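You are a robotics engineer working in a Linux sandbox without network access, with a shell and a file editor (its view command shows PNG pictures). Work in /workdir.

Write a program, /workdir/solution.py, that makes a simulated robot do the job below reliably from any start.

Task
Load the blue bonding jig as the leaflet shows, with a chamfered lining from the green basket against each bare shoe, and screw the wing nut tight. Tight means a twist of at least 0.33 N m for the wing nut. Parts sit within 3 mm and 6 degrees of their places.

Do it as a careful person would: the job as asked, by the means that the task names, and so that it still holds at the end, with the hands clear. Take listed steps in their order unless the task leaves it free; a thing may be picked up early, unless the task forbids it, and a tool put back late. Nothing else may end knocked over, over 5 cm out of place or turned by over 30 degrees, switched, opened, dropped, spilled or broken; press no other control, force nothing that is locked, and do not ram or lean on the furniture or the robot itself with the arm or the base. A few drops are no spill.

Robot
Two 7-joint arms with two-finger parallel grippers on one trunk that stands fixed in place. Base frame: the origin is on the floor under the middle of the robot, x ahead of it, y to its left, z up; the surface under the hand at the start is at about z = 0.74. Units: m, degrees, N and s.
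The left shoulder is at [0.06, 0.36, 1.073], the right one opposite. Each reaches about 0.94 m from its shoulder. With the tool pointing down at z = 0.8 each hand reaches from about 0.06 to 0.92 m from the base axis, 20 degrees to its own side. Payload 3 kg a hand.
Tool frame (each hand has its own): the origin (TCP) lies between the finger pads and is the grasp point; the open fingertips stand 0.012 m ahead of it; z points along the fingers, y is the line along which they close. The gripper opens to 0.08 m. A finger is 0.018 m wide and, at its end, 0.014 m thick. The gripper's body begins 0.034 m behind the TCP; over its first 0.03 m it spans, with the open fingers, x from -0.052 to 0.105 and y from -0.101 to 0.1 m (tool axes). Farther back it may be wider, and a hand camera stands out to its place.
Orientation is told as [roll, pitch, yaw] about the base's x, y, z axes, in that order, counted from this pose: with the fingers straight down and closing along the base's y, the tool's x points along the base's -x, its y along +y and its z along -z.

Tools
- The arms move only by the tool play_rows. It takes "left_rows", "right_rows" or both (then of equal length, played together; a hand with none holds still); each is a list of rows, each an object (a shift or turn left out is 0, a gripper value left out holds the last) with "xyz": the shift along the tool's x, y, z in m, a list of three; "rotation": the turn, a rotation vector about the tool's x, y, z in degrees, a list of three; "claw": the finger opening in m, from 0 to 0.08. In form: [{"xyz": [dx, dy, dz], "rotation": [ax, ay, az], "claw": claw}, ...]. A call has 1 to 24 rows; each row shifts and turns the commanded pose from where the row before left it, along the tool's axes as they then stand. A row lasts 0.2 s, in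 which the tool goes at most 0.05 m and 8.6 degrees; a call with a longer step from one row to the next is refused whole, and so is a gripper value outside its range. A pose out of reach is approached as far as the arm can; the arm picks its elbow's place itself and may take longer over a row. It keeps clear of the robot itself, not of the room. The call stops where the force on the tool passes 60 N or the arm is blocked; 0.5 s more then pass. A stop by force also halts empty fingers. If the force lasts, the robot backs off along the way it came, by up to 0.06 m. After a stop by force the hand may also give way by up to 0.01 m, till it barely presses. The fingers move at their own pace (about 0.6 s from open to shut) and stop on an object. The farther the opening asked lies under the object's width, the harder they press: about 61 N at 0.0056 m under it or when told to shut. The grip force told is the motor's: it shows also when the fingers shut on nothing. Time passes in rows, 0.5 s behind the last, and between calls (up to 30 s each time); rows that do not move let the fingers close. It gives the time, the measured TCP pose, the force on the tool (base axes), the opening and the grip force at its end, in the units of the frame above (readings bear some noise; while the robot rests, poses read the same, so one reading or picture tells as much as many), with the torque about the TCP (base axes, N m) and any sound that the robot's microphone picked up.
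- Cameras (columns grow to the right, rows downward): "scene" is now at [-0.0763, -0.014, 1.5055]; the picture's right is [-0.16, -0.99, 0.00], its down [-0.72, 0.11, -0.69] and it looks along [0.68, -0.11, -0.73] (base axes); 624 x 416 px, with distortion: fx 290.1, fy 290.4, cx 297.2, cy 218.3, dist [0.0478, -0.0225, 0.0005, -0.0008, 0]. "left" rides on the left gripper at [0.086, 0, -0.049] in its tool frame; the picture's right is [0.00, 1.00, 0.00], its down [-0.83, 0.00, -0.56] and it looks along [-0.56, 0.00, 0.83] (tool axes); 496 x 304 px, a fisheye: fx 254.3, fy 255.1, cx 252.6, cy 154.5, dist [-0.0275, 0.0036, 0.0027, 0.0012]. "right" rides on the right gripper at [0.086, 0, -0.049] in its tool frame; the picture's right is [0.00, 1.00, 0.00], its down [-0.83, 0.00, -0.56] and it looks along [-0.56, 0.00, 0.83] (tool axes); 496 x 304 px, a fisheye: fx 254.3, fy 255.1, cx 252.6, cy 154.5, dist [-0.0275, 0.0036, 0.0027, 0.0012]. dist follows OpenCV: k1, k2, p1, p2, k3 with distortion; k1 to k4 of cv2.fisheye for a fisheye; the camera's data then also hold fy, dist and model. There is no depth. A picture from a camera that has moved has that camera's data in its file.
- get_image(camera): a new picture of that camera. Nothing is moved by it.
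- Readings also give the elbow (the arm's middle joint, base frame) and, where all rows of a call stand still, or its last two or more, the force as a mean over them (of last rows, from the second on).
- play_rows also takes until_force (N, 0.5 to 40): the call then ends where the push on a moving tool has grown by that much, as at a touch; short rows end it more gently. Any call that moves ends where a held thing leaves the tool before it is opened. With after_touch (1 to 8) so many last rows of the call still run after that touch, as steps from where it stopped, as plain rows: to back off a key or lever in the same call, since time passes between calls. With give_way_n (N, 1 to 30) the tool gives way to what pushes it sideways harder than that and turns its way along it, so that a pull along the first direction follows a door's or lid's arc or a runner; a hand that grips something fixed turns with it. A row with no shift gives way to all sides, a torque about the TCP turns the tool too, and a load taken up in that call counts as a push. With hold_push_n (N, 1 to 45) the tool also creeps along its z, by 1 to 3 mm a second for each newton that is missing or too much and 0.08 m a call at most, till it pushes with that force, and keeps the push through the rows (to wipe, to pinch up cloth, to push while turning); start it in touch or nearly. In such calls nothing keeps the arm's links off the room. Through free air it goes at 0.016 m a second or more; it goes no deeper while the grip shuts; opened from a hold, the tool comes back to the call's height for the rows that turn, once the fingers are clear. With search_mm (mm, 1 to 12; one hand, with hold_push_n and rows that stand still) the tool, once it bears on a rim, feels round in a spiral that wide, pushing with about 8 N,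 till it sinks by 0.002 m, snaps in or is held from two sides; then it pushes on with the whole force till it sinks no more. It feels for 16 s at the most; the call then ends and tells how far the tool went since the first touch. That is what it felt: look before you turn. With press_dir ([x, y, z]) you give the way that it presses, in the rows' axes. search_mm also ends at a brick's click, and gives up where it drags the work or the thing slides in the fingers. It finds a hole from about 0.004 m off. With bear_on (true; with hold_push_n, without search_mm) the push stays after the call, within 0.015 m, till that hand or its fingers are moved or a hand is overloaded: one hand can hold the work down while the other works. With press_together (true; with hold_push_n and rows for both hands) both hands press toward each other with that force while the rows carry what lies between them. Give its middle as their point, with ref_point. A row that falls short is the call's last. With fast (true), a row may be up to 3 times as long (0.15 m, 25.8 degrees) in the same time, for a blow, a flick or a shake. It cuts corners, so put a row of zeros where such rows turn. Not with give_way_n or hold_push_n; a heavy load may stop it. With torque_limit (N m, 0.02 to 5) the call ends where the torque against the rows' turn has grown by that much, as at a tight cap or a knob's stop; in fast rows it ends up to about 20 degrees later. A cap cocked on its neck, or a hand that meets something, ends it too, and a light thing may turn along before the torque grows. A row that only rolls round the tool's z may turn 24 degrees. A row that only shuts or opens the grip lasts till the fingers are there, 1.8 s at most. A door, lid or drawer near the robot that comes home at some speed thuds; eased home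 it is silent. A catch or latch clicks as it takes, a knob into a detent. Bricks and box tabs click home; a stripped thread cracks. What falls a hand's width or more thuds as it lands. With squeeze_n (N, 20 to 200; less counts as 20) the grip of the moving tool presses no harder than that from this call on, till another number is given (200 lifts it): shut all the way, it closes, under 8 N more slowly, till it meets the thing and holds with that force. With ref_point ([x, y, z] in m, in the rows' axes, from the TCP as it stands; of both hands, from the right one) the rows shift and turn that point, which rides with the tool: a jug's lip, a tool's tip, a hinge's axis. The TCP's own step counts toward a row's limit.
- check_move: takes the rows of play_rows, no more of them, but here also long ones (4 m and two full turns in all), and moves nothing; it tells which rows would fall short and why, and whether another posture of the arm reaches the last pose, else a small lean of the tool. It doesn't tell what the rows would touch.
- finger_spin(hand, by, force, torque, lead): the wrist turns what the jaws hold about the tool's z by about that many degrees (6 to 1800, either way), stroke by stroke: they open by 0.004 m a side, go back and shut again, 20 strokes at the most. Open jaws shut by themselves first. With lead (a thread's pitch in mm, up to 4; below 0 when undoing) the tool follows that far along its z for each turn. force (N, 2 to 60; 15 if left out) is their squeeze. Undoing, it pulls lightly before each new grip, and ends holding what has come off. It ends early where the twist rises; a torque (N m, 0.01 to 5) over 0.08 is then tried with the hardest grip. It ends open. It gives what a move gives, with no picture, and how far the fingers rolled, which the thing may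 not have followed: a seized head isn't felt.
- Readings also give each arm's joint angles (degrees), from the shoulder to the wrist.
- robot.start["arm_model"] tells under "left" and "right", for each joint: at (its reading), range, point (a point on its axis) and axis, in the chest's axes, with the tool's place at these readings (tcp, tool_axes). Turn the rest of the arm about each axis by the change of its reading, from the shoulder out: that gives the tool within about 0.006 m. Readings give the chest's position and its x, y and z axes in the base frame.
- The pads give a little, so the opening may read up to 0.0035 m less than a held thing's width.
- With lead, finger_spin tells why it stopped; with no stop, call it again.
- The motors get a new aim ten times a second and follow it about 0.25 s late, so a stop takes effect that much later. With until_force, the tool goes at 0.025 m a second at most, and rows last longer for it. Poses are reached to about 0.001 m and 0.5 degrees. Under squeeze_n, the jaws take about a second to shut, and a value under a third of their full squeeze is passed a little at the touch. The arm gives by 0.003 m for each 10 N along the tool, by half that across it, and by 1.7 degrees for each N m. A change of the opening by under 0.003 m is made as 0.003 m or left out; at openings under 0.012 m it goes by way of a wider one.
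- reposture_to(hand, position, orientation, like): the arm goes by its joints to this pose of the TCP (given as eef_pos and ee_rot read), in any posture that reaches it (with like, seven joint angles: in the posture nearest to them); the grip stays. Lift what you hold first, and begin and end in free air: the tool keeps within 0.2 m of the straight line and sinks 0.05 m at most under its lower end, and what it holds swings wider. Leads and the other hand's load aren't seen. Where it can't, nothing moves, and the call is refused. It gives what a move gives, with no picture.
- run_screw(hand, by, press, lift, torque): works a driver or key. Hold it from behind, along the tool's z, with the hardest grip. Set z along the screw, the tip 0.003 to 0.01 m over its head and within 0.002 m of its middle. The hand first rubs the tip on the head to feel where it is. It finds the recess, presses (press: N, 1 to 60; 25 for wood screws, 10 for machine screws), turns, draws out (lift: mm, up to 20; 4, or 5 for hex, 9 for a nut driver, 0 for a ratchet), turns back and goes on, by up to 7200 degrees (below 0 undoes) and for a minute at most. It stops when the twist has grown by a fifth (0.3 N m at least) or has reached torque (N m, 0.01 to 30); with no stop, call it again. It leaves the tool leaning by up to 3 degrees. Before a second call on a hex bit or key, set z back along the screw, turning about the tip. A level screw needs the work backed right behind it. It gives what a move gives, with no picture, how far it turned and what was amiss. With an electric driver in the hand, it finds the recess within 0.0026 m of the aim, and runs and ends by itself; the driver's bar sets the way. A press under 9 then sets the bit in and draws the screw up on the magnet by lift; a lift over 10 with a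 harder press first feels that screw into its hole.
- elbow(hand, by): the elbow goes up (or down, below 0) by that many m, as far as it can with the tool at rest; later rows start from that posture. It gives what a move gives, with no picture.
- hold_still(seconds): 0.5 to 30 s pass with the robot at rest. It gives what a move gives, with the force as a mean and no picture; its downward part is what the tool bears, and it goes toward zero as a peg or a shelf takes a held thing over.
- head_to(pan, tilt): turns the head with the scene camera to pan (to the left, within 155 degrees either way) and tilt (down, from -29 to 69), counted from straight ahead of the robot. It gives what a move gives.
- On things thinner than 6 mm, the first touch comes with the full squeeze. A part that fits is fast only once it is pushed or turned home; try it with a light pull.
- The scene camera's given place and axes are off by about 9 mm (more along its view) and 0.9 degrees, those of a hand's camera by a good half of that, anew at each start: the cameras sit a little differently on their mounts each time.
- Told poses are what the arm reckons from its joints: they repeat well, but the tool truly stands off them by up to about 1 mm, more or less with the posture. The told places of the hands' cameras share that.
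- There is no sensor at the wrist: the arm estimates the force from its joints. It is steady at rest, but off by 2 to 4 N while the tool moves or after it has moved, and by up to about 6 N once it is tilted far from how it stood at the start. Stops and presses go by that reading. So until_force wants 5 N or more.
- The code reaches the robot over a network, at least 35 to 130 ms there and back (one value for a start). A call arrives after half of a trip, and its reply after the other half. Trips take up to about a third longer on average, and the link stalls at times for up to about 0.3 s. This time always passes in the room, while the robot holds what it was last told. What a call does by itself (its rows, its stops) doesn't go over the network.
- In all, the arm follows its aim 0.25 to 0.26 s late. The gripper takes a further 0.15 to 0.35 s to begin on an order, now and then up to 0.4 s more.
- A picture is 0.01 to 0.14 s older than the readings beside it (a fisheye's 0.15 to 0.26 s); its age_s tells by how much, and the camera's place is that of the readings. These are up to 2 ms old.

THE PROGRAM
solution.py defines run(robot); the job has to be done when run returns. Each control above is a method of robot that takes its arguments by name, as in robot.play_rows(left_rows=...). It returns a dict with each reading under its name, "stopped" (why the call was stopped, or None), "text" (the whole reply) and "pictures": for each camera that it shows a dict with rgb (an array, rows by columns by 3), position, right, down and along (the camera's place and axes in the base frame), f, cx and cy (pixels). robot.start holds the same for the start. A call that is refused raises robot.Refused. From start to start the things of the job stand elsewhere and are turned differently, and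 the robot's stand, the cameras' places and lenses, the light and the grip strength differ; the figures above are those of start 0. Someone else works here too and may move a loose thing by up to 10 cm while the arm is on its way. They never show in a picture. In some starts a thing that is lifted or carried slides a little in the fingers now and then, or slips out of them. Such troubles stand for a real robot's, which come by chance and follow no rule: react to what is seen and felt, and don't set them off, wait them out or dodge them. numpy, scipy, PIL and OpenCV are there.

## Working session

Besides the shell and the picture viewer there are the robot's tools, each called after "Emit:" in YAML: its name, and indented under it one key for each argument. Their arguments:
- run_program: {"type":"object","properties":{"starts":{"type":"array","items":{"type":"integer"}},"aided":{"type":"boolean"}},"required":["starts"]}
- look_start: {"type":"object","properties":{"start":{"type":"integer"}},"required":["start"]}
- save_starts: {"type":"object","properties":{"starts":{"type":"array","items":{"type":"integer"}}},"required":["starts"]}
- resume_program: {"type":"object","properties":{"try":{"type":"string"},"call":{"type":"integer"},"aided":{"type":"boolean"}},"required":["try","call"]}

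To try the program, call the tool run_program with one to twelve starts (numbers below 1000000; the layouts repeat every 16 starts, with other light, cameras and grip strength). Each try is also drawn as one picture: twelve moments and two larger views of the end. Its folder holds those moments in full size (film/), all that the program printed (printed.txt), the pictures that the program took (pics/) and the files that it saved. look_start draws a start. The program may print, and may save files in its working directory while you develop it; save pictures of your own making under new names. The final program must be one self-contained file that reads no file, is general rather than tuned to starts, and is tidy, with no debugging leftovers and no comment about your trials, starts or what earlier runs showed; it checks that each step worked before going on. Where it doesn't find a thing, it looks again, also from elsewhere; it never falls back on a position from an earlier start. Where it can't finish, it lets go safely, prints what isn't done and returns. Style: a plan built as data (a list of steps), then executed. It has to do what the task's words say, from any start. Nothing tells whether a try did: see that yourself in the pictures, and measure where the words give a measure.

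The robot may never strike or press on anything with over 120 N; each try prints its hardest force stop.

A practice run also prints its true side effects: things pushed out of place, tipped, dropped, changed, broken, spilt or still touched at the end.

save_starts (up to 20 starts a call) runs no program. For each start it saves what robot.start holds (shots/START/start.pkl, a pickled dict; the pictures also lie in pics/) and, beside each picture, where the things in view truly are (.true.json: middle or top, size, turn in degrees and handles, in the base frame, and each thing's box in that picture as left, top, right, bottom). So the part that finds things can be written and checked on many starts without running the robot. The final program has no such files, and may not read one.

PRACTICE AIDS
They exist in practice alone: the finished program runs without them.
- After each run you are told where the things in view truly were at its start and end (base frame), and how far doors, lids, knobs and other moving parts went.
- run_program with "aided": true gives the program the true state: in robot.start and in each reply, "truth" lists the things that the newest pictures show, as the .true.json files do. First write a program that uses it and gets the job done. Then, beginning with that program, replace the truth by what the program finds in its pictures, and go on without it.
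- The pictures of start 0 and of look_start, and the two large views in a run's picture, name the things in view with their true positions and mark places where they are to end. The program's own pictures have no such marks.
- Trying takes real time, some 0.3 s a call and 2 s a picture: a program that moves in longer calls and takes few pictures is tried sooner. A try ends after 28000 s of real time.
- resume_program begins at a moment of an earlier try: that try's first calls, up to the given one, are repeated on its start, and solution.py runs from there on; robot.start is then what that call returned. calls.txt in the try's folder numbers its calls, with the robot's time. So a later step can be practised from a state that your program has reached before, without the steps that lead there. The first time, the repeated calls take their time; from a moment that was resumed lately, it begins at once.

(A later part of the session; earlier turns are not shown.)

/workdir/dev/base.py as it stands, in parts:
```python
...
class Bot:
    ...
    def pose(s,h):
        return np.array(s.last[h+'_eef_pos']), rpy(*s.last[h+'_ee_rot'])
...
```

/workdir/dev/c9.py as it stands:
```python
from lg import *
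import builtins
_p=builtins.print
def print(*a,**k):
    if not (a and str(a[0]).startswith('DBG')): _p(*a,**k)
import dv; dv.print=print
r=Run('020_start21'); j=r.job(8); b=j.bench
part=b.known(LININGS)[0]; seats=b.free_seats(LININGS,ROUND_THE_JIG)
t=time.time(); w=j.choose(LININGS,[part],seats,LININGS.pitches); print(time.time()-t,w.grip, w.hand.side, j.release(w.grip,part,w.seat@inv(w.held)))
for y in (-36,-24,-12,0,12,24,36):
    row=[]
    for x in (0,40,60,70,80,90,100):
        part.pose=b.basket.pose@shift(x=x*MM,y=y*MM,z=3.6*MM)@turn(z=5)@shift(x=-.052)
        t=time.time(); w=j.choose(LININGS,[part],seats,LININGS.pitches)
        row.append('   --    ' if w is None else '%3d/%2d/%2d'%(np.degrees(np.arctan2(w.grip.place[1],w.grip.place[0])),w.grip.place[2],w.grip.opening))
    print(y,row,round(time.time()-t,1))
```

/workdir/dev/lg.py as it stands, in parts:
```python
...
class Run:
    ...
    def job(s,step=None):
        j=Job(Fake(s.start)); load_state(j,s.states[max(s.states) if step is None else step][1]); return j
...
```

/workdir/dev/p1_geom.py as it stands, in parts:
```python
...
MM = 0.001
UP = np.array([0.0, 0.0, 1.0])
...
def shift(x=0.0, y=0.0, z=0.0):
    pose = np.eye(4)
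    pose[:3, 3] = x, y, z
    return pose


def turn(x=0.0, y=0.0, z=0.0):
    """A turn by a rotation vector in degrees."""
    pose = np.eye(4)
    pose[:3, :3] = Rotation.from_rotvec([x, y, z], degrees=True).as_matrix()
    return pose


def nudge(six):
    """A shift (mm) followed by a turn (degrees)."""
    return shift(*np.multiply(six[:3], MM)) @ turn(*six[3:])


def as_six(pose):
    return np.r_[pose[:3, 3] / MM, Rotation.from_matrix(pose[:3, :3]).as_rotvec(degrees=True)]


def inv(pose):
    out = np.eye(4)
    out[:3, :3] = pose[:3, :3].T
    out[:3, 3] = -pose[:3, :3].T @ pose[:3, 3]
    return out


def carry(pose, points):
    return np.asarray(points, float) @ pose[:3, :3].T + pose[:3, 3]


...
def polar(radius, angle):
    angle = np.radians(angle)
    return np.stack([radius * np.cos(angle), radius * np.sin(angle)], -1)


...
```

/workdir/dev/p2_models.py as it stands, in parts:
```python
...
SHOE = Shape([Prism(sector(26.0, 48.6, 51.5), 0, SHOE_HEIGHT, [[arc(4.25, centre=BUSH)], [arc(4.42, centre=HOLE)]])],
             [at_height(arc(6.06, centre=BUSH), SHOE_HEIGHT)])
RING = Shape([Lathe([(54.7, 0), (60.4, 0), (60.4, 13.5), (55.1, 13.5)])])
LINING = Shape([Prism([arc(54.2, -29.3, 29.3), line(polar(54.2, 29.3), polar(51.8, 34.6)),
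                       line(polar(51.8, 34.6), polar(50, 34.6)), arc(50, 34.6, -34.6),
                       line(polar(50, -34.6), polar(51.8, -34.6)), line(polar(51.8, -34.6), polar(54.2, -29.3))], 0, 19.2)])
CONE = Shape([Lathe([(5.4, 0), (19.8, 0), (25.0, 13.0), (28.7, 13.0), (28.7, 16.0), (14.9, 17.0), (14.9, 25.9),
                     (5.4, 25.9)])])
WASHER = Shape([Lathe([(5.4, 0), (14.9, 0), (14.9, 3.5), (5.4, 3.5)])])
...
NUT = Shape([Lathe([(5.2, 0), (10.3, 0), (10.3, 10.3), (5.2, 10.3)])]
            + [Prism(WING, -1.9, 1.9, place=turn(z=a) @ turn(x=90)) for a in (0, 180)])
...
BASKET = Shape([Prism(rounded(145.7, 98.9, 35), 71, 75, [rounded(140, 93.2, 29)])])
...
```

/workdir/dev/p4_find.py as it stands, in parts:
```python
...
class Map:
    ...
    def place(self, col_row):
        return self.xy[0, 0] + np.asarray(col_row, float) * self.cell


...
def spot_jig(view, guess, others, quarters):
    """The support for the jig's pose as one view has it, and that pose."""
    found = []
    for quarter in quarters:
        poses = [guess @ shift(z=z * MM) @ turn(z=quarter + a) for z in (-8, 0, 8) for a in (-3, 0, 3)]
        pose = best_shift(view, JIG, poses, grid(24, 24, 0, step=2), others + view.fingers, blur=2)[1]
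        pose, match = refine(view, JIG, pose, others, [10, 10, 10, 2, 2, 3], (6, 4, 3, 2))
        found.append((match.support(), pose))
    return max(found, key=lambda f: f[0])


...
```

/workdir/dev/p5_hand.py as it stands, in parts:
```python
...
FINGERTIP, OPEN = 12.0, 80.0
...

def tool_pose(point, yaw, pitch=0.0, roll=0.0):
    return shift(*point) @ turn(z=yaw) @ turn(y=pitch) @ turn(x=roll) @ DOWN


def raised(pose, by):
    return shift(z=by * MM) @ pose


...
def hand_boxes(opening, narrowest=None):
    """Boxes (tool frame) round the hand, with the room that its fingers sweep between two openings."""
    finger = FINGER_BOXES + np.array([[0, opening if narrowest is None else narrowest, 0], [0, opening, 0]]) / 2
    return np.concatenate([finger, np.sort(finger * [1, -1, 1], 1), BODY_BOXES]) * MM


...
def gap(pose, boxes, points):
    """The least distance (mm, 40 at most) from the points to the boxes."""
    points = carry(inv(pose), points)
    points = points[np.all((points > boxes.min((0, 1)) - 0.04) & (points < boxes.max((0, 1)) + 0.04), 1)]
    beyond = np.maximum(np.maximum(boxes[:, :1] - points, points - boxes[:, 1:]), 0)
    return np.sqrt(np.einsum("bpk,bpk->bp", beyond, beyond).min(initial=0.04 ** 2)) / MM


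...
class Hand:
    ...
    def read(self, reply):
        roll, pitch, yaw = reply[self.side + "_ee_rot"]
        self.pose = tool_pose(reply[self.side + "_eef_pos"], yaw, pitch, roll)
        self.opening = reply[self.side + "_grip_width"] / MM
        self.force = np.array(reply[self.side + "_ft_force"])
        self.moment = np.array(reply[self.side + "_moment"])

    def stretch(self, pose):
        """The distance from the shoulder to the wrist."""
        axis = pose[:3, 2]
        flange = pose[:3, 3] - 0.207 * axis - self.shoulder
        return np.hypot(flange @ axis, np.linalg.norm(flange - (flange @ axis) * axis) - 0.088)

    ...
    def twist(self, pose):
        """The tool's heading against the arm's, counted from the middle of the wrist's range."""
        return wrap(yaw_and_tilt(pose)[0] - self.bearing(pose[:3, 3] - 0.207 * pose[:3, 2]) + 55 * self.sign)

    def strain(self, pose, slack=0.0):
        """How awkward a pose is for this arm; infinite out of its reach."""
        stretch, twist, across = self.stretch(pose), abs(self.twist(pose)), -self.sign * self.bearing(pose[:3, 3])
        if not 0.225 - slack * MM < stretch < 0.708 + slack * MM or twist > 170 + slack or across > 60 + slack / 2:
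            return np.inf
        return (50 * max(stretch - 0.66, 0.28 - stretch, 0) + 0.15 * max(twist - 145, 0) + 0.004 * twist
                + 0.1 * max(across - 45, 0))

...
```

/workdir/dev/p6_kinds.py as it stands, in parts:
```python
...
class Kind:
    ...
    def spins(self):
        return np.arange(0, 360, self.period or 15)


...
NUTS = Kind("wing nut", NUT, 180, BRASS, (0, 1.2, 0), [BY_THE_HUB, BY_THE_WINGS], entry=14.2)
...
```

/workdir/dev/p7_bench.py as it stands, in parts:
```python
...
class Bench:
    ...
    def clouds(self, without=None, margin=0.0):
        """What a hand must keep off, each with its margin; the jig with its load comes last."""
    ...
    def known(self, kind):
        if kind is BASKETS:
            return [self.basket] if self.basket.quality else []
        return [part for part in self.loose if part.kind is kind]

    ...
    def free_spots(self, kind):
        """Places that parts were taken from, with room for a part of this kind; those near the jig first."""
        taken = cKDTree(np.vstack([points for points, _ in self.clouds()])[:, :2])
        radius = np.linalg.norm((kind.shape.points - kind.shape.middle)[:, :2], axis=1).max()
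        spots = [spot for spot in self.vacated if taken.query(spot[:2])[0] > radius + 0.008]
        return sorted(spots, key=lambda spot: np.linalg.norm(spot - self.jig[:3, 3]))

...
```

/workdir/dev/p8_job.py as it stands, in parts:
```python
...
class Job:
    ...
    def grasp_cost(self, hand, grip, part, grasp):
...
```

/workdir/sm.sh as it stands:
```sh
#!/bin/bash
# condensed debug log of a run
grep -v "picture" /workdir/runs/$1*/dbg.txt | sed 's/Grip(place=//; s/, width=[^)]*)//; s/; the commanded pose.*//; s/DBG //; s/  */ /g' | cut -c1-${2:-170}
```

```bash
cd /workdir/dev; cat > c17.py <<'E'
exec(open('c9.py').read().split("r=Run(")[0])
r=Run('021_start26')
j=r.job(11); b=j.bench; part=b.known(NUTS)[0]; print('nut',as_six(part.pose), 'jig', as_six(b.jig), as_six(inv(b.jig)@part.pose))
hand=j.hands[1]
for grip in NUTS.grips:
  for spin in NUTS.spins():
    for pitch in (0,16,-16,32):
      gr=part.pose@turn(z=spin)@grip.pose(pitch)
      boxes=hand_boxes(grip.opening,grip.width)
      print(grip.yaw,spin,pitch,round(hand.stretch(gr),3),round(hand.twist(gr)),round(hand.strain(gr),1),round(hand.strain(raised(gr,55),8),1),round(j.grasp_cost(hand,grip,part,gr),1),[(round(gap(gr,boxes,p),1),m) for p,m in b.clouds(without=part)])
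print(b.free_spots(NUTS))
E
python c17.py | sed 's/np.float64//g'; grep -n "nut" ../runs/021_start26/dbg.txt | head -30; ls ../runs/021_start26 ../runs/021_start26/film
```

```text
nut [766.26 113.7  747.79   0.    -0.   140.26] jig [656.96  99.89 761.16   0.     0.    46.65] [ 85.07 -70.   -13.37   0.    -0.    93.61]
0 0 0 0.668 -146 1.0 0.7 inf [((40.0), 12.0), ((37.3), 12.0), ((40.0), 12.0), ((40.0), 4.0), ((40.0), 0.7), ((0.0), 0.7)]
0 0 16 0.621 -147 0.9 0.9 inf [((40.0), 12.0), ((40.0), 12.0), ((40.0), 12.0), ((40.0), 4.0), ((40.0), 0.7), ((0.0), 0.7)]
0 0 -16 0.725 -144 inf inf inf [((40.0), 12.0), ((34.2), 12.0), ((40.0), 12.0), ((40.0), 4.0), ((40.0), 0.7), ((0.0), 0.7)]
0 0 32 0.589 -149 1.2 1.2 inf [((40.0), 12.0), ((39.7), 12.0), ((40.0), 12.0), ((40.0), 4.0), ((40.0), 0.7), ((0.0), 0.7)]
0 180 0 0.668 34 0.5 0.2 inf [((40.0), 12.0), ((37.3), 12.0), ((40.0), 12.0), ((40.0), 4.0), ((40.0), 0.7), ((0.0), 0.7)]
0 180 16 0.725 36 inf inf inf [((40.0), 12.0), ((34.2), 12.0), ((40.0), 12.0), ((40.0), 4.0), ((40.0), 0.7), ((0.0), 0.7)]
0 180 -16 0.621 33 0.1 0.1 inf [((40.0), 12.0), ((40.0), 12.0), ((40.0), 12.0), ((40.0), 4.0), ((40.0), 0.7), ((0.0), 0.7)]
0 180 32 0.786 37 inf inf inf [((40.0), 12.0), ((29.1), 12.0), ((40.0), 12.0), ((40.0), 4.0), ((40.0), 0.7), ((0.0), 0.7)]
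90 0 0 0.667 -56 0.6 0.3 inf [((40.0), 12.0), ((38.8), 12.0), ((40.0), 12.0), ((40.0), 4.0), ((40.0), 0.7), ((0.0), 0.7)]
90 0 16 0.65 -51 0.2 0.2 inf [((40.0), 12.0), ((40.0), 12.0), ((40.0), 12.0), ((40.0), 4.0), ((40.0), 0.7), ((0.0), 0.7)]
90 0 -16 0.69 -60 1.7 1.5 inf [((40.0), 12.0), ((15.8), 12.0), ((40.0), 12.0), ((40.0), 4.0), ((40.0), 0.7), ((0.0), 0.7)]
90 0 32 0.642 -47 0.2 0.2 inf [((40.0), 12.0), ((40.0), 12.0), ((40.0), 12.0), ((40.0), 4.0), ((40.0), 0.7), ((0.0), 0.7)]
90 180 0 0.667 124 0.8 0.6 inf [((40.0), 12.0), ((40.0), 12.0), ((40.0), 12.0), ((40.0), 4.0), ((40.0), 0.7), ((0.0), 0.7)]
90 180 16 0.69 120 2.0 1.7 inf [((40.0), 12.0), ((40.0), 12.0), ((40.0), 12.0), ((40.0), 4.0), ((40.0), 0.7), ((0.0), 0.7)]
90 180 -16 0.65 129 0.5 0.5 inf [((40.0), 12.0), ((40.0), 12.0), ((40.0), 12.0), ((40.0), 4.0), ((40.0), 0.7), ((0.0), 0.7)]
90 180 32 0.719 117 inf 3.1 2.9 [((40.0), 12.0), ((17.8), 12.0), ((40.0), 12.0), ((40.0), 4.0), ((40.0), 0.7), ((2.5), 0.7)]
[array([0.53, 0.04, 0.75]), array([ 0.68, -0.04,  0.75]), array([0.84, 0.  , 0.75]), array([ 0.75, -0.16,  0.75])]
59:DBG survey [0.59 0.31 0.75] [('shoe', 1.56), ('shoe', 1.48), ('shoe', 1.36), ('clamp ring', 1.89), ('spreader cone', 1.36), ('washer', 1.78), ('wing nut', 1.38)]
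122:DBG survey [0.51 0.26 0.75] [('spreader cone', 1.36), ('washer', 1.78), ('wing nut', 1.38), ('lining', 2.06), ('lining', 2.02), ('lining', 1.88)]
213:== step 11 start the wing nut on its thread call 296 cpu 212
214:DBG choose wing nut inf None
215:DBG choose wing nut 4.1 ('right', Grip(place=(0, 0, 8), yaw=90, width=48.6, opening=62, cost=1), 0)
216:DBG choose wing nut 2.5 ('left', Grip(place=(0, 0, 8), yaw=90, width=48.6, opening=62, cost=1), 0)
217:DBG choose wing nut 3.1 ('right', Grip(place=(0, 0, 3), yaw=0, width=20.3, opening=36, cost=0.0), 0)
218:DBG choose wing nut 1.5 ('left', Grip(place=(0, 0, 3), yaw=0, width=20.3, opening=36, cost=0.0), 0)
219:DBG choose wing nut inf None
220:DBG choose wing nut 1.3 ('left', Grip(place=(0, 0, 3), yaw=0, width=20.3, opening=36, cost=0.0), 0)
221:DBG choose wing nut 1.1 ('left', Grip(place=(0, 0, 3), yaw=0, width=20.3, opening=36, cost=0.0), 0)
222:DBG choose wing nut 0.9 ('left', Grip(place=(0, 0, 3), yaw=0, width=20.3, opening=36, cost=0.0), 0)
223:DBG choose wing nut 1.1 ('left', Grip(place=(0, 0, 3), yaw=0, width=20.3, opening=36, cost=0.0), 0)
224:DBG choose wing nut inf None
225:DBG choose wing nut inf None
226:DBG choose wing nut inf None
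227:DBG choose wing nut inf None
228:DBG choose wing nut inf None
229:DBG choose wing nut 3.4 ('right', Grip(place=(0, 0, 3), yaw=0, width=20.3, opening=36, cost=0.0), 0)
230:DBG choose wing nut 3.2 ('right', Grip(place=(0, 0, 3), yaw=0, width=20.3, opening=36, cost=0.0), 0)
231:DBG choose wing nut 3.2 ('right', Grip(place=(0, 0, 3), yaw=0, width=20.3, opening=36, cost=0.0), 0)
232:DBG choose wing nut 3.4 ('right', Grip(place=(0, 0, 3), yaw=0, width=20.3, opening=36, cost=0.0), 0)
233:DBG choose wing nut inf None
234:Trouble: no hand can bring the wing nut to its seat.
236:DBG survey [0.74 0.01 0.75] [('wing nut', 1.58)]
237:DBG choose wing nut inf None
238:DBG choose wing nut 4.1 ('right', Grip(place=(0, 0, 8), yaw=90, width=48.6, opening=62, cost=1), 0)
239:DBG choose wing nut 2.5 ('left', Grip(place=(0, 0, 8), yaw=90, width=48.6, opening=62, cost=1), 0)
240:DBG choose wing nut 3.1 ('right', Grip(place=(0, 0, 3), yaw=0, width=20.3, opening=36, cost=0.0), 0)
241:DBG choose wing nut 1.5 ('left', Grip(place=(0, 0, 3), yaw=0, width=20.3, opening=36, cost=0.0), 0)
../runs/021_start26:
calls.txt
dbg.txt
film.png
log.pkl
printed.txt
solution.pyls: cannot access '../runs/021_start26/film': No such file or directory
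```

View /workdir/start0/pics/000_scene.png

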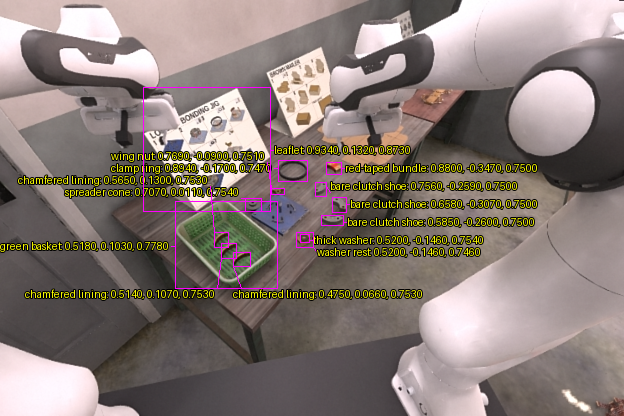

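```bash
cd /workdir; ./sm.sh 021_start24 150 | awk '/== step 8/,0' | head -60; cat dev/t6.py
```

```text
== step 8 stand the third lining between a shoe and the ring call 160 cpu 61
choose lining 8.6 ('right', (47.93540528110291, -19.367160879602654, 12), yaw=68, 6)
again lining 1.84 [-0.07 -0.64 -0.06 -0. -0. -0.07]
close 0.9 285 [ 0.2 0.04 -0.01 0. 0. -0.33]
grasp off [ 0.1 0.13 0.76 0.02 0.16 -0.19] 0.0
width 4.1000000000000005
held 0.56 148 [-0.13 -0.41 -0.17 -0.44 -1.39 0.33]
held 0.63 131 [ -4.01 -0.17 1.05 0.08 -10.27 -0.53]
line up [ 0.19 0.27 -0.29 -0.04 0.1 0. ] [ -2.06 -0.07 -0.6 0.12 -10.27 -0.22]
held 0.69 131 [-0.04 -0.01 -0.05 -0.07 0.3 0.02]
held 0.71 136 [-5.19 -0.11 2.83 -0.03 -4.69 0.1 ]
line up [-0.01 0.31 -0.16 -0.05 0.11 0.17] [0.14 0.16 0.04 0.1 0.03 0.04]
 [178] stopped: stopped in row 6 (right hand): the force on the tool changed by as much as was asked
lowered 7.90625 12.376746011264261 20.582996011264232 [ 1. -1.5 1.9]
held 0.65 133 [ 0.04 -0.01 0.04 -0.14 0.02 -0.25]
held 0.79 138 [-5.02 0.01 2.98 -0.07 -4.99 0.03]
line up [-0.06 0.27 0.02 -0.05 0.1 0.16] [-2.39 -0.16 -0.92 -0.17 -5.06 -0.23]
held 0.76 138 [ 0.05 -0.01 0.02 0.05 0.23 0.04]
held 0.76 135 [ 1.33 0.05 -0.7 0.63 -4.26 -0.68]
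line up [ 0.22 0.19 0.14 -0.02 0.11 0.15] [ 0.09 -0.43 0.03 0.06 -0.03 -0.1 ]
 [186] stopped: stopped in row 7 (right hand): the force on the tool changed by as much as was asked
lowered 3.953125 15.07104510480084 19.324170104800807 [ 0.5 -1.5 2. ]
held 0.73 139 [-0.25 -0.14 -0.14 0.34 0.01 -0.39]
held 0.74 136 [-0.17 -0.04 -0.03 0.9 -4.75 -0.84]
line up [ 0.38 0.14 -0.09 0.01 0.1 0.13] [-0.96 0.39 -0.36 0.21 -0.12 -0.79]
 [192] stopped: stopped in row 7 (right hand): the force on the tool changed by as much as was asked
lowered 3.953125 15.437321693511196 19.690446693511166 [-0.3 -1.1 0.5]
held 0.72 137 [ 0.02 -0.11 -0.01 0.03 0.73 -0.26]
held 0.72 141 [-2.99 -0.11 2.05 0.31 -4.71 -0.38]
line up [ 0.17 -0.12 -0.14 -0.03 0.09 0.14] [-0.33 -0.57 -0.12 0.02 0.4 -0.48]
 [198] stopped: stopped in row 7 (right hand): the force on the tool changed by as much as was asked
lowered 3.953125 14.474705091841788 18.727830091841756 [ 0.6 -0.3 1.7]
Trouble: the lining does not go onto its seat.
held 0.6 136 [-0.13 0.02 -0.1 0.21 -0.04 -0.27]
held 0.57 179 [ 5.39 1.01 5.1 -0.16 -9.28 0.15]
choose lining 8.7 ('right', (47.93540528110291, -19.367160879602654, 12), yaw=68, 6)
again lining 0.0 [ 5.47 -7.39 0.02 -0. 0. 10.98]
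survey [0.51 0.17 0.74] [('spreader cone', 1.4), ('washer', 1.64), ('wing nut', 1.72)]
survey [0.51 0.32 0.74] [('spreader cone', 1.4), ('washer', 1.64), ('wing nut', 1.72)]
survey [0.66 0.17 0.74] [('spreader cone', 1.4), ('washer', 1.64), ('wing nut', 1.72)]
survey [0.36 0.02 0.74] [('spreader cone', 1.4), ('washer', 1.64), ('wing nut', 1.72)]
survey [ 0.66 -0.13 0.74] [('spreader cone', 1.4), ('washer', 1.64), ('wing nut', 1.72)]
survey [0.81 0.02 0.74] [('spreader cone', 1.4), ('washer', 1.64), ('wing nut', 1.72)]
survey [ 0.21 -0.13 0.74] [('spreader cone', 1.4), ('washer', 1.64), ('wing nut', 1.72)]
survey [ 0.51 -0.28 0.74] [('spreader cone', 1.4), ('washer', 1.64), ('wing nut', 1.72)]
survey [ 0.96 -0.13 0.74] [('spreader cone', 1.4), ('washer', 1.64), ('wing nut', 1.72)]
survey [ 0.81 -0.28 0.74] [('spreader cone', 1.4), ('washer', 1.64), ('wing nut', 1.72), ('lining', 1.59)]
choose lining 4.4 ('right', (50.57023095793776, -10.749034415278159, 12), yaw=78, -12)
again lining 1.5 [ 0.51 1.09 -0.1 -0. -0. -0.01]
close 0.65 326 [-0.16 -0.32 -0.04 -0. 0. 0.03]
 [236] stopped: stopped in row 6 (right hand): the force on the tool changed by as much as was asked
grasp off [-2.49 -0.19 -8.66 -0.04 -0.1 -0.2 ] 8.984103480846883
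Trouble: the fingers met something at the lining.
choose lining 4.5 ('right', (50.57023095793776, -10.749034415278159, 12), yaw=78, -12)
again lining 1.5 [ 1.57 -2.7 -0.1 -0. 0. 3.37]
close 0.75 324 [-0.29 -0.31 -0.08 -0. 0. -0.27]
 [245] stopped: stopped in row 6 (right hand): the force on the tool changed by as much as was asked
grasp off [-2.81 -0.34 -8.77 -0.04 0.1 -0.2 ] 9.163585512991567
Trouble: the fingers met something at the lining.
choose lining 4.5 ('right', (50.57023095793776, -10.749034415278159, 12), yaw=78, -12)


def run(robot):
    import pickle, time, traceback
    np.set_printoptions(precision=0, suppress=True, linewidth=170, legacy="1.25")
    rec, states = Recorder(robot), {}
    try:
        job = Job(rec)
        job.carry_out("get_bearings"); job.carry_out("take_stock"); job.survey({LININGS: 3}, job.bench.basket.middle)
        states[0] = rec.n, dump_state(job)
        b = job.bench; b.free_seats = lambda k, s: s
        out = []
        for cycle, kind in enumerate([LININGS, CONES, RINGS, NUTS, LININGS, WASHERS] * 3):
            if not b.known(kind): continue
            try:
                part = b.known(kind)[cycle % len(b.known(kind))]
                kind.fall = 3
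                way = job.choose(kind, [part], [part.pose], kind.pitches)
                if not way: continue
                job.plan = lambda k, s: (way, True)
                job.pick(kind, [part.pose])
                h = way.hand; start = h.aim; held = way.held
                h.move(raised(start, 40), stride=15)
                h.move(raised(start, 20), raised(start, 40), stride=3)
                new = b.held_in(h.look(), kind, held)
                d = as_six(new @ inv(held))
                out.append(kind.name[:4] + ("" if np.abs(d).max() < 3 else str(d)))
                h.move(raised(start, -16), stride=10); h.lower(6); job.let_go(h, way.grip); b.loose.append(part)
            except Trouble as t:
                h = job.active
                print("cycle", cycle, kind.name, "TROUBLE", str(t)[:75], "w", h.opening, "tcp", (h.pose[:3, 3] - part.middle) / MM)
                h.grip(min(h.opening + 10, OPEN)); h.move(raised(h.aim, (b.table + 0.13 - h.aim[2, 3]) / MM)); job.carried = None
                b.loose = [p for p in b.loose if p is not part]; b.notice(h.look(), kind)
                print("   landed", [as_six(inv(part.pose) @ p.pose)[[0, 1, 5]].round().tolist() for p in b.known(kind)])
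        print(" ".join(out))
        states[99] = rec.n, dump_state(job)
    except Exception:
        print(traceback.format_exc())
    finally:
        pickle.dump(dict(log=rec.log, states=states), open("log.pkl", "wb"))
```

```bash
cd /workdir; mkdir -p bak/a; cp dev/p*_*.py bak/a/; cd dev
cat > p6_kinds.py <<'E'


# ---------------------------------------------------------------- the parts and the plan

@dataclass(eq=False)
class Grip:
    """A hold on a part (mm, degrees)."""
    tips: np.ndarray                # the pose of the fingertips in the part's frame
    width: float                    # the opening with the part between the pads
    opening: float                  # the opening before the grip
    cost: float
    rolls: tuple                    # sideways leans of the hand, which the part follows as the fingers shut

    @property
    def loose(self):
        return min(max(self.width + 7, 14), OPEN)

    def holds(self, opening):
        return max(self.width - 4, 0.8) < opening < self.width + 3

    def pose(self, roll=0.0):
        """The tool's pose in the part's frame."""
        return self.tips @ turn(x=roll) @ shift(z=-FINGERTIP * MM)


def from_above(place, yaws, width, opening, cost=0.0, pitches=(0, 8, -8, 16, -16, 24, 32), rolls=(0,)):
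    """Grips on an upright part, with the fingertips' lowest corner near a place."""
    return [Grip(tool_pose((place + 6 * abs(np.sin(np.radians(pitch))) * UP) * MM, yaw, pitch),
                 width, opening, cost + 0.1 * abs(pitch), rolls) for yaw in yaws for pitch in pitches]


def all_round(place, rotation, depth, width, opening, cost, rolls=(0,)):
    """Grips from all sides of a line (the y axis after a rotation), with the fingertips reaching past it by depth."""
    return [Grip(nudge([*place, *rotation]) @ turn(z=yaw) @ turn(y=pitch) @ shift(z=depth * MM), width, opening, cost, rolls)
            for yaw in (0, 180) for pitch in np.arange(0, 360, 7.5)]


@dataclass(eq=False)
class Kind:
    """A sort of part: how it looks, how it is gripped and how it is let go (mm, degrees)."""
    name: str
    shape: Shape
    period: float                   # it looks the same after this turn; 0 if it is round
    hues: tuple                     # the ranges of its yellowness and redness
    tint: tuple                     # weights of the tints in which it stands out from the ground
    grips: tuple = ()               # holds with which it can be put on the jig
    other_grips: tuple = ()         # holds with which it can only be moved to a better place
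    entry: float = 0.0              # the height over its seat at which it can first touch the jig
    fall: float = 0.0               # the greatest height over its seat at which it may be let go
    floors: tuple = (0,)            # the heights over the table at which it is looked for
    rests: tuple = (0,)             # the tilts about its y at which it can lie after a fall
    tilts: tuple = (0,)             # the tilts at which it may be set down, the better ones first

    def spins(self):
        return np.arange(0, 360, self.period or 15)

    def lying(self, tilt):
        """Its pose at a tilt, with its middle over the origin and its lowest point on the ground."""
        middle = carry(turn(y=tilt), self.shape.middle)
        return shift(*-middle[:2], -carry(turn(y=tilt), self.shape.points)[:, 2].min()) @ turn(y=tilt)


@dataclass(eq=False)
class Part:
    kind: Kind
    pose: np.ndarray
    quality: float = 0.0
    tumbled: bool = False           # its height and tilt are not known from the floor that it stands on

    @property
    def middle(self):
        return carry(self.pose, self.kind.shape.middle)

    @property
    def body(self):
        return self.kind.shape, self.pose

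    @property
    def cloud(self):
        return carry(self.pose, self.kind.shape.cloud)

    @property
    def freedom(self):
        """How far a fit may be expected to shift and turn it (base axes)."""
        return np.array([3, 3, 3, 4, 4, 4] if self.tumbled else [3, 3, 0.4, 0.01, 0.01, 4 if self.kind.period else 0.01])

    def overlap(self, other):
        """The share of this part that, seen from above, lies on the other."""
        return np.mean(cKDTree(other.cloud[:, :2]).query(self.cloud[:, :2])[0] < 2 * MM)


GREY, ORANGE, BRASS = ((-0.2, 0.28), (-0.2, 0.17)), ((0.2, 0.9), (0.0, 0.45)), ((0.38, 1.7), (-0.08, 0.4))
LEANS = (0, 5, -5, 10, -10, 14, -14, 18, -18, 23, -23)


def lining_grips(places, rolls):
    """Grips on a lining's wall at these angles along it; those with its longer end before the camera cost less."""
    return [grip for angle in places for yaw in (90, -90) for z, opening, cost in ((12, 22, 0), (12, 12.5, 1.5), (14.5, 10, 4))
            for grip in from_above((*polar(51.7, angle), z), [angle + yaw], 4.5, opening,
                                   cost + abs(angle) * (0.06 if angle * yaw > 0 else 0.14), (0, 6, 12, 18, -6, -12, 24), rolls)]


SHOES = Kind("shoe", SHOE, 360, GREY, (0.2, 0, 0),
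             from_above((30.3, 0, 10.5), (0, 180), 76, OPEN) + from_above((30.3, 0, 14.5), (0, 180), 76, OPEN, 1.5),
             all_round((30.3, 0, 9.75), (0, 0, 0), 6.5, 76, OPEN, 2) + all_round((30.3, 0, 9.75), (0, 0, 0), 3, 76, OPEN, 3.5)
             + all_round((37.3, 0, 9.75), (90, 0, 0), 3, 19.5, 36, 2, (0, 12, -12))
             + [grip for angle in (0, 25, -25) for depth in (1, -4)
                for grip in all_round((*polar(37, angle), 9.75), (0, 0, angle + 90), depth, 23.4, 38, 3 - depth / 2, (0, 12, -12))[::2]],
             entry=16.1, fall=9.5, rests=(0, 90, -90), tilts=(0, 15, -15, 30, -30, 90, -90, 105, -105, 180))
RINGS = Kind("clamp ring", RING, 0, GREY, (-0.4, 0, 0), from_above((0, 57.6, 7), (0, 180), 6.3, 24), entry=19.5, fall=17)
LININGS = Kind("lining", LINING, 360, ORANGE, (0, 0.6, 1.4),
               lining_grips([0], LEANS) + lining_grips([12, -12, 22, -22], LEANS[:3]), lining_grips([12, -12, 22, -22], LEANS[3:]),
               entry=19.5, fall=11.5, floors=(3,))
CONES = Kind("spreader cone", CONE, 0, GREY, (0, 0, 0), from_above((0, 0, 18.5), [0], 29.5, 44), entry=44.2, fall=20)
WASHERS = Kind("washer", WASHER, 0, GREY, (-0.2, -0.3, 0),
               from_above((0, 0, -2.5), [0], 29, 44) + from_above((0, 0, 2.1), [0], 29, 44, 4), entry=18.2, fall=9, floors=(12, 0))
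BY_THE_HUB, = from_above((0, 0, 3), [0], 20.3, 36, pitches=[0])
BY_THE_WINGS, = from_above((0, 0, 8), [90], 48.6, 62, 1, pitches=[0])
NUTS = Kind("wing nut", NUT, 180, BRASS, (0, 1.2, 0), [BY_THE_HUB, BY_THE_WINGS],
            from_above((0, 0, 3), [0], 20.3, 36) + from_above((19, 0, 15), (0, 180), 3.8, 18, 4)
            + [grip for y in (0, 4, -4) for grip in from_above((0, y, 8), [90], 48.6, 58, 1 + abs(y) / 2)], entry=14.2)
BASKETS = Kind("basket", BASKET, 180, ((-9, 9), (-9, 9)), (0, 0, 0))

E
sed -n '/^CONE_SEAT/,$p' ../bak/a/p6_kinds.py >> p6_kinds.py
python - <<'E'
import re
s=open('p4_find.py').read()
s=s.replace("for z in (-8, 0, 8) for a in (-3, 0, 3)]","for z in range(-24, 25, 8) for a in (-3, 0, 3)]")
open('p4_find.py','w').write(s)
s=open('p5_hand.py').read()
s=s.replace('''        """How awkward a pose is for this arm; infinite out of its reach."""
''','''        """How awkward a pose is for this arm; infinite out of its reach or far from pointing down."""
        if pose[2, 2] > -0.55 + 0.01 * slack:
            return np.inf
''')
s=s.replace('''

def tool_pose(''','''

class Hopeless(Trouble):
    """A trouble that no new attempt will mend."""


def tool_pose(''',1)
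open('p5_hand.py','w').write(s)
E
python - <<'E'
exec(open('/workdir/dev/p1_geom.py').read()+open('/workdir/dev/p2_models.py').read()+open('/workdir/dev/p5_hand.py').read()+open('/workdir/dev/p6_kinds.py').read())
for g in lining_grips([22],(0,)):
    if g.cost<3.2 and abs(g.tips[2,2])>0.9999: print(round(g.cost,2), carry(inv(g.pose()),LINING.middle).round(3))
print(len(SHOES.other_grips))
E
```

```text
1.32 [0.018 0.007 0.014]
2.82 [0.018 0.007 0.014]
3.08 [-0.018 -0.007  0.014]
576
```

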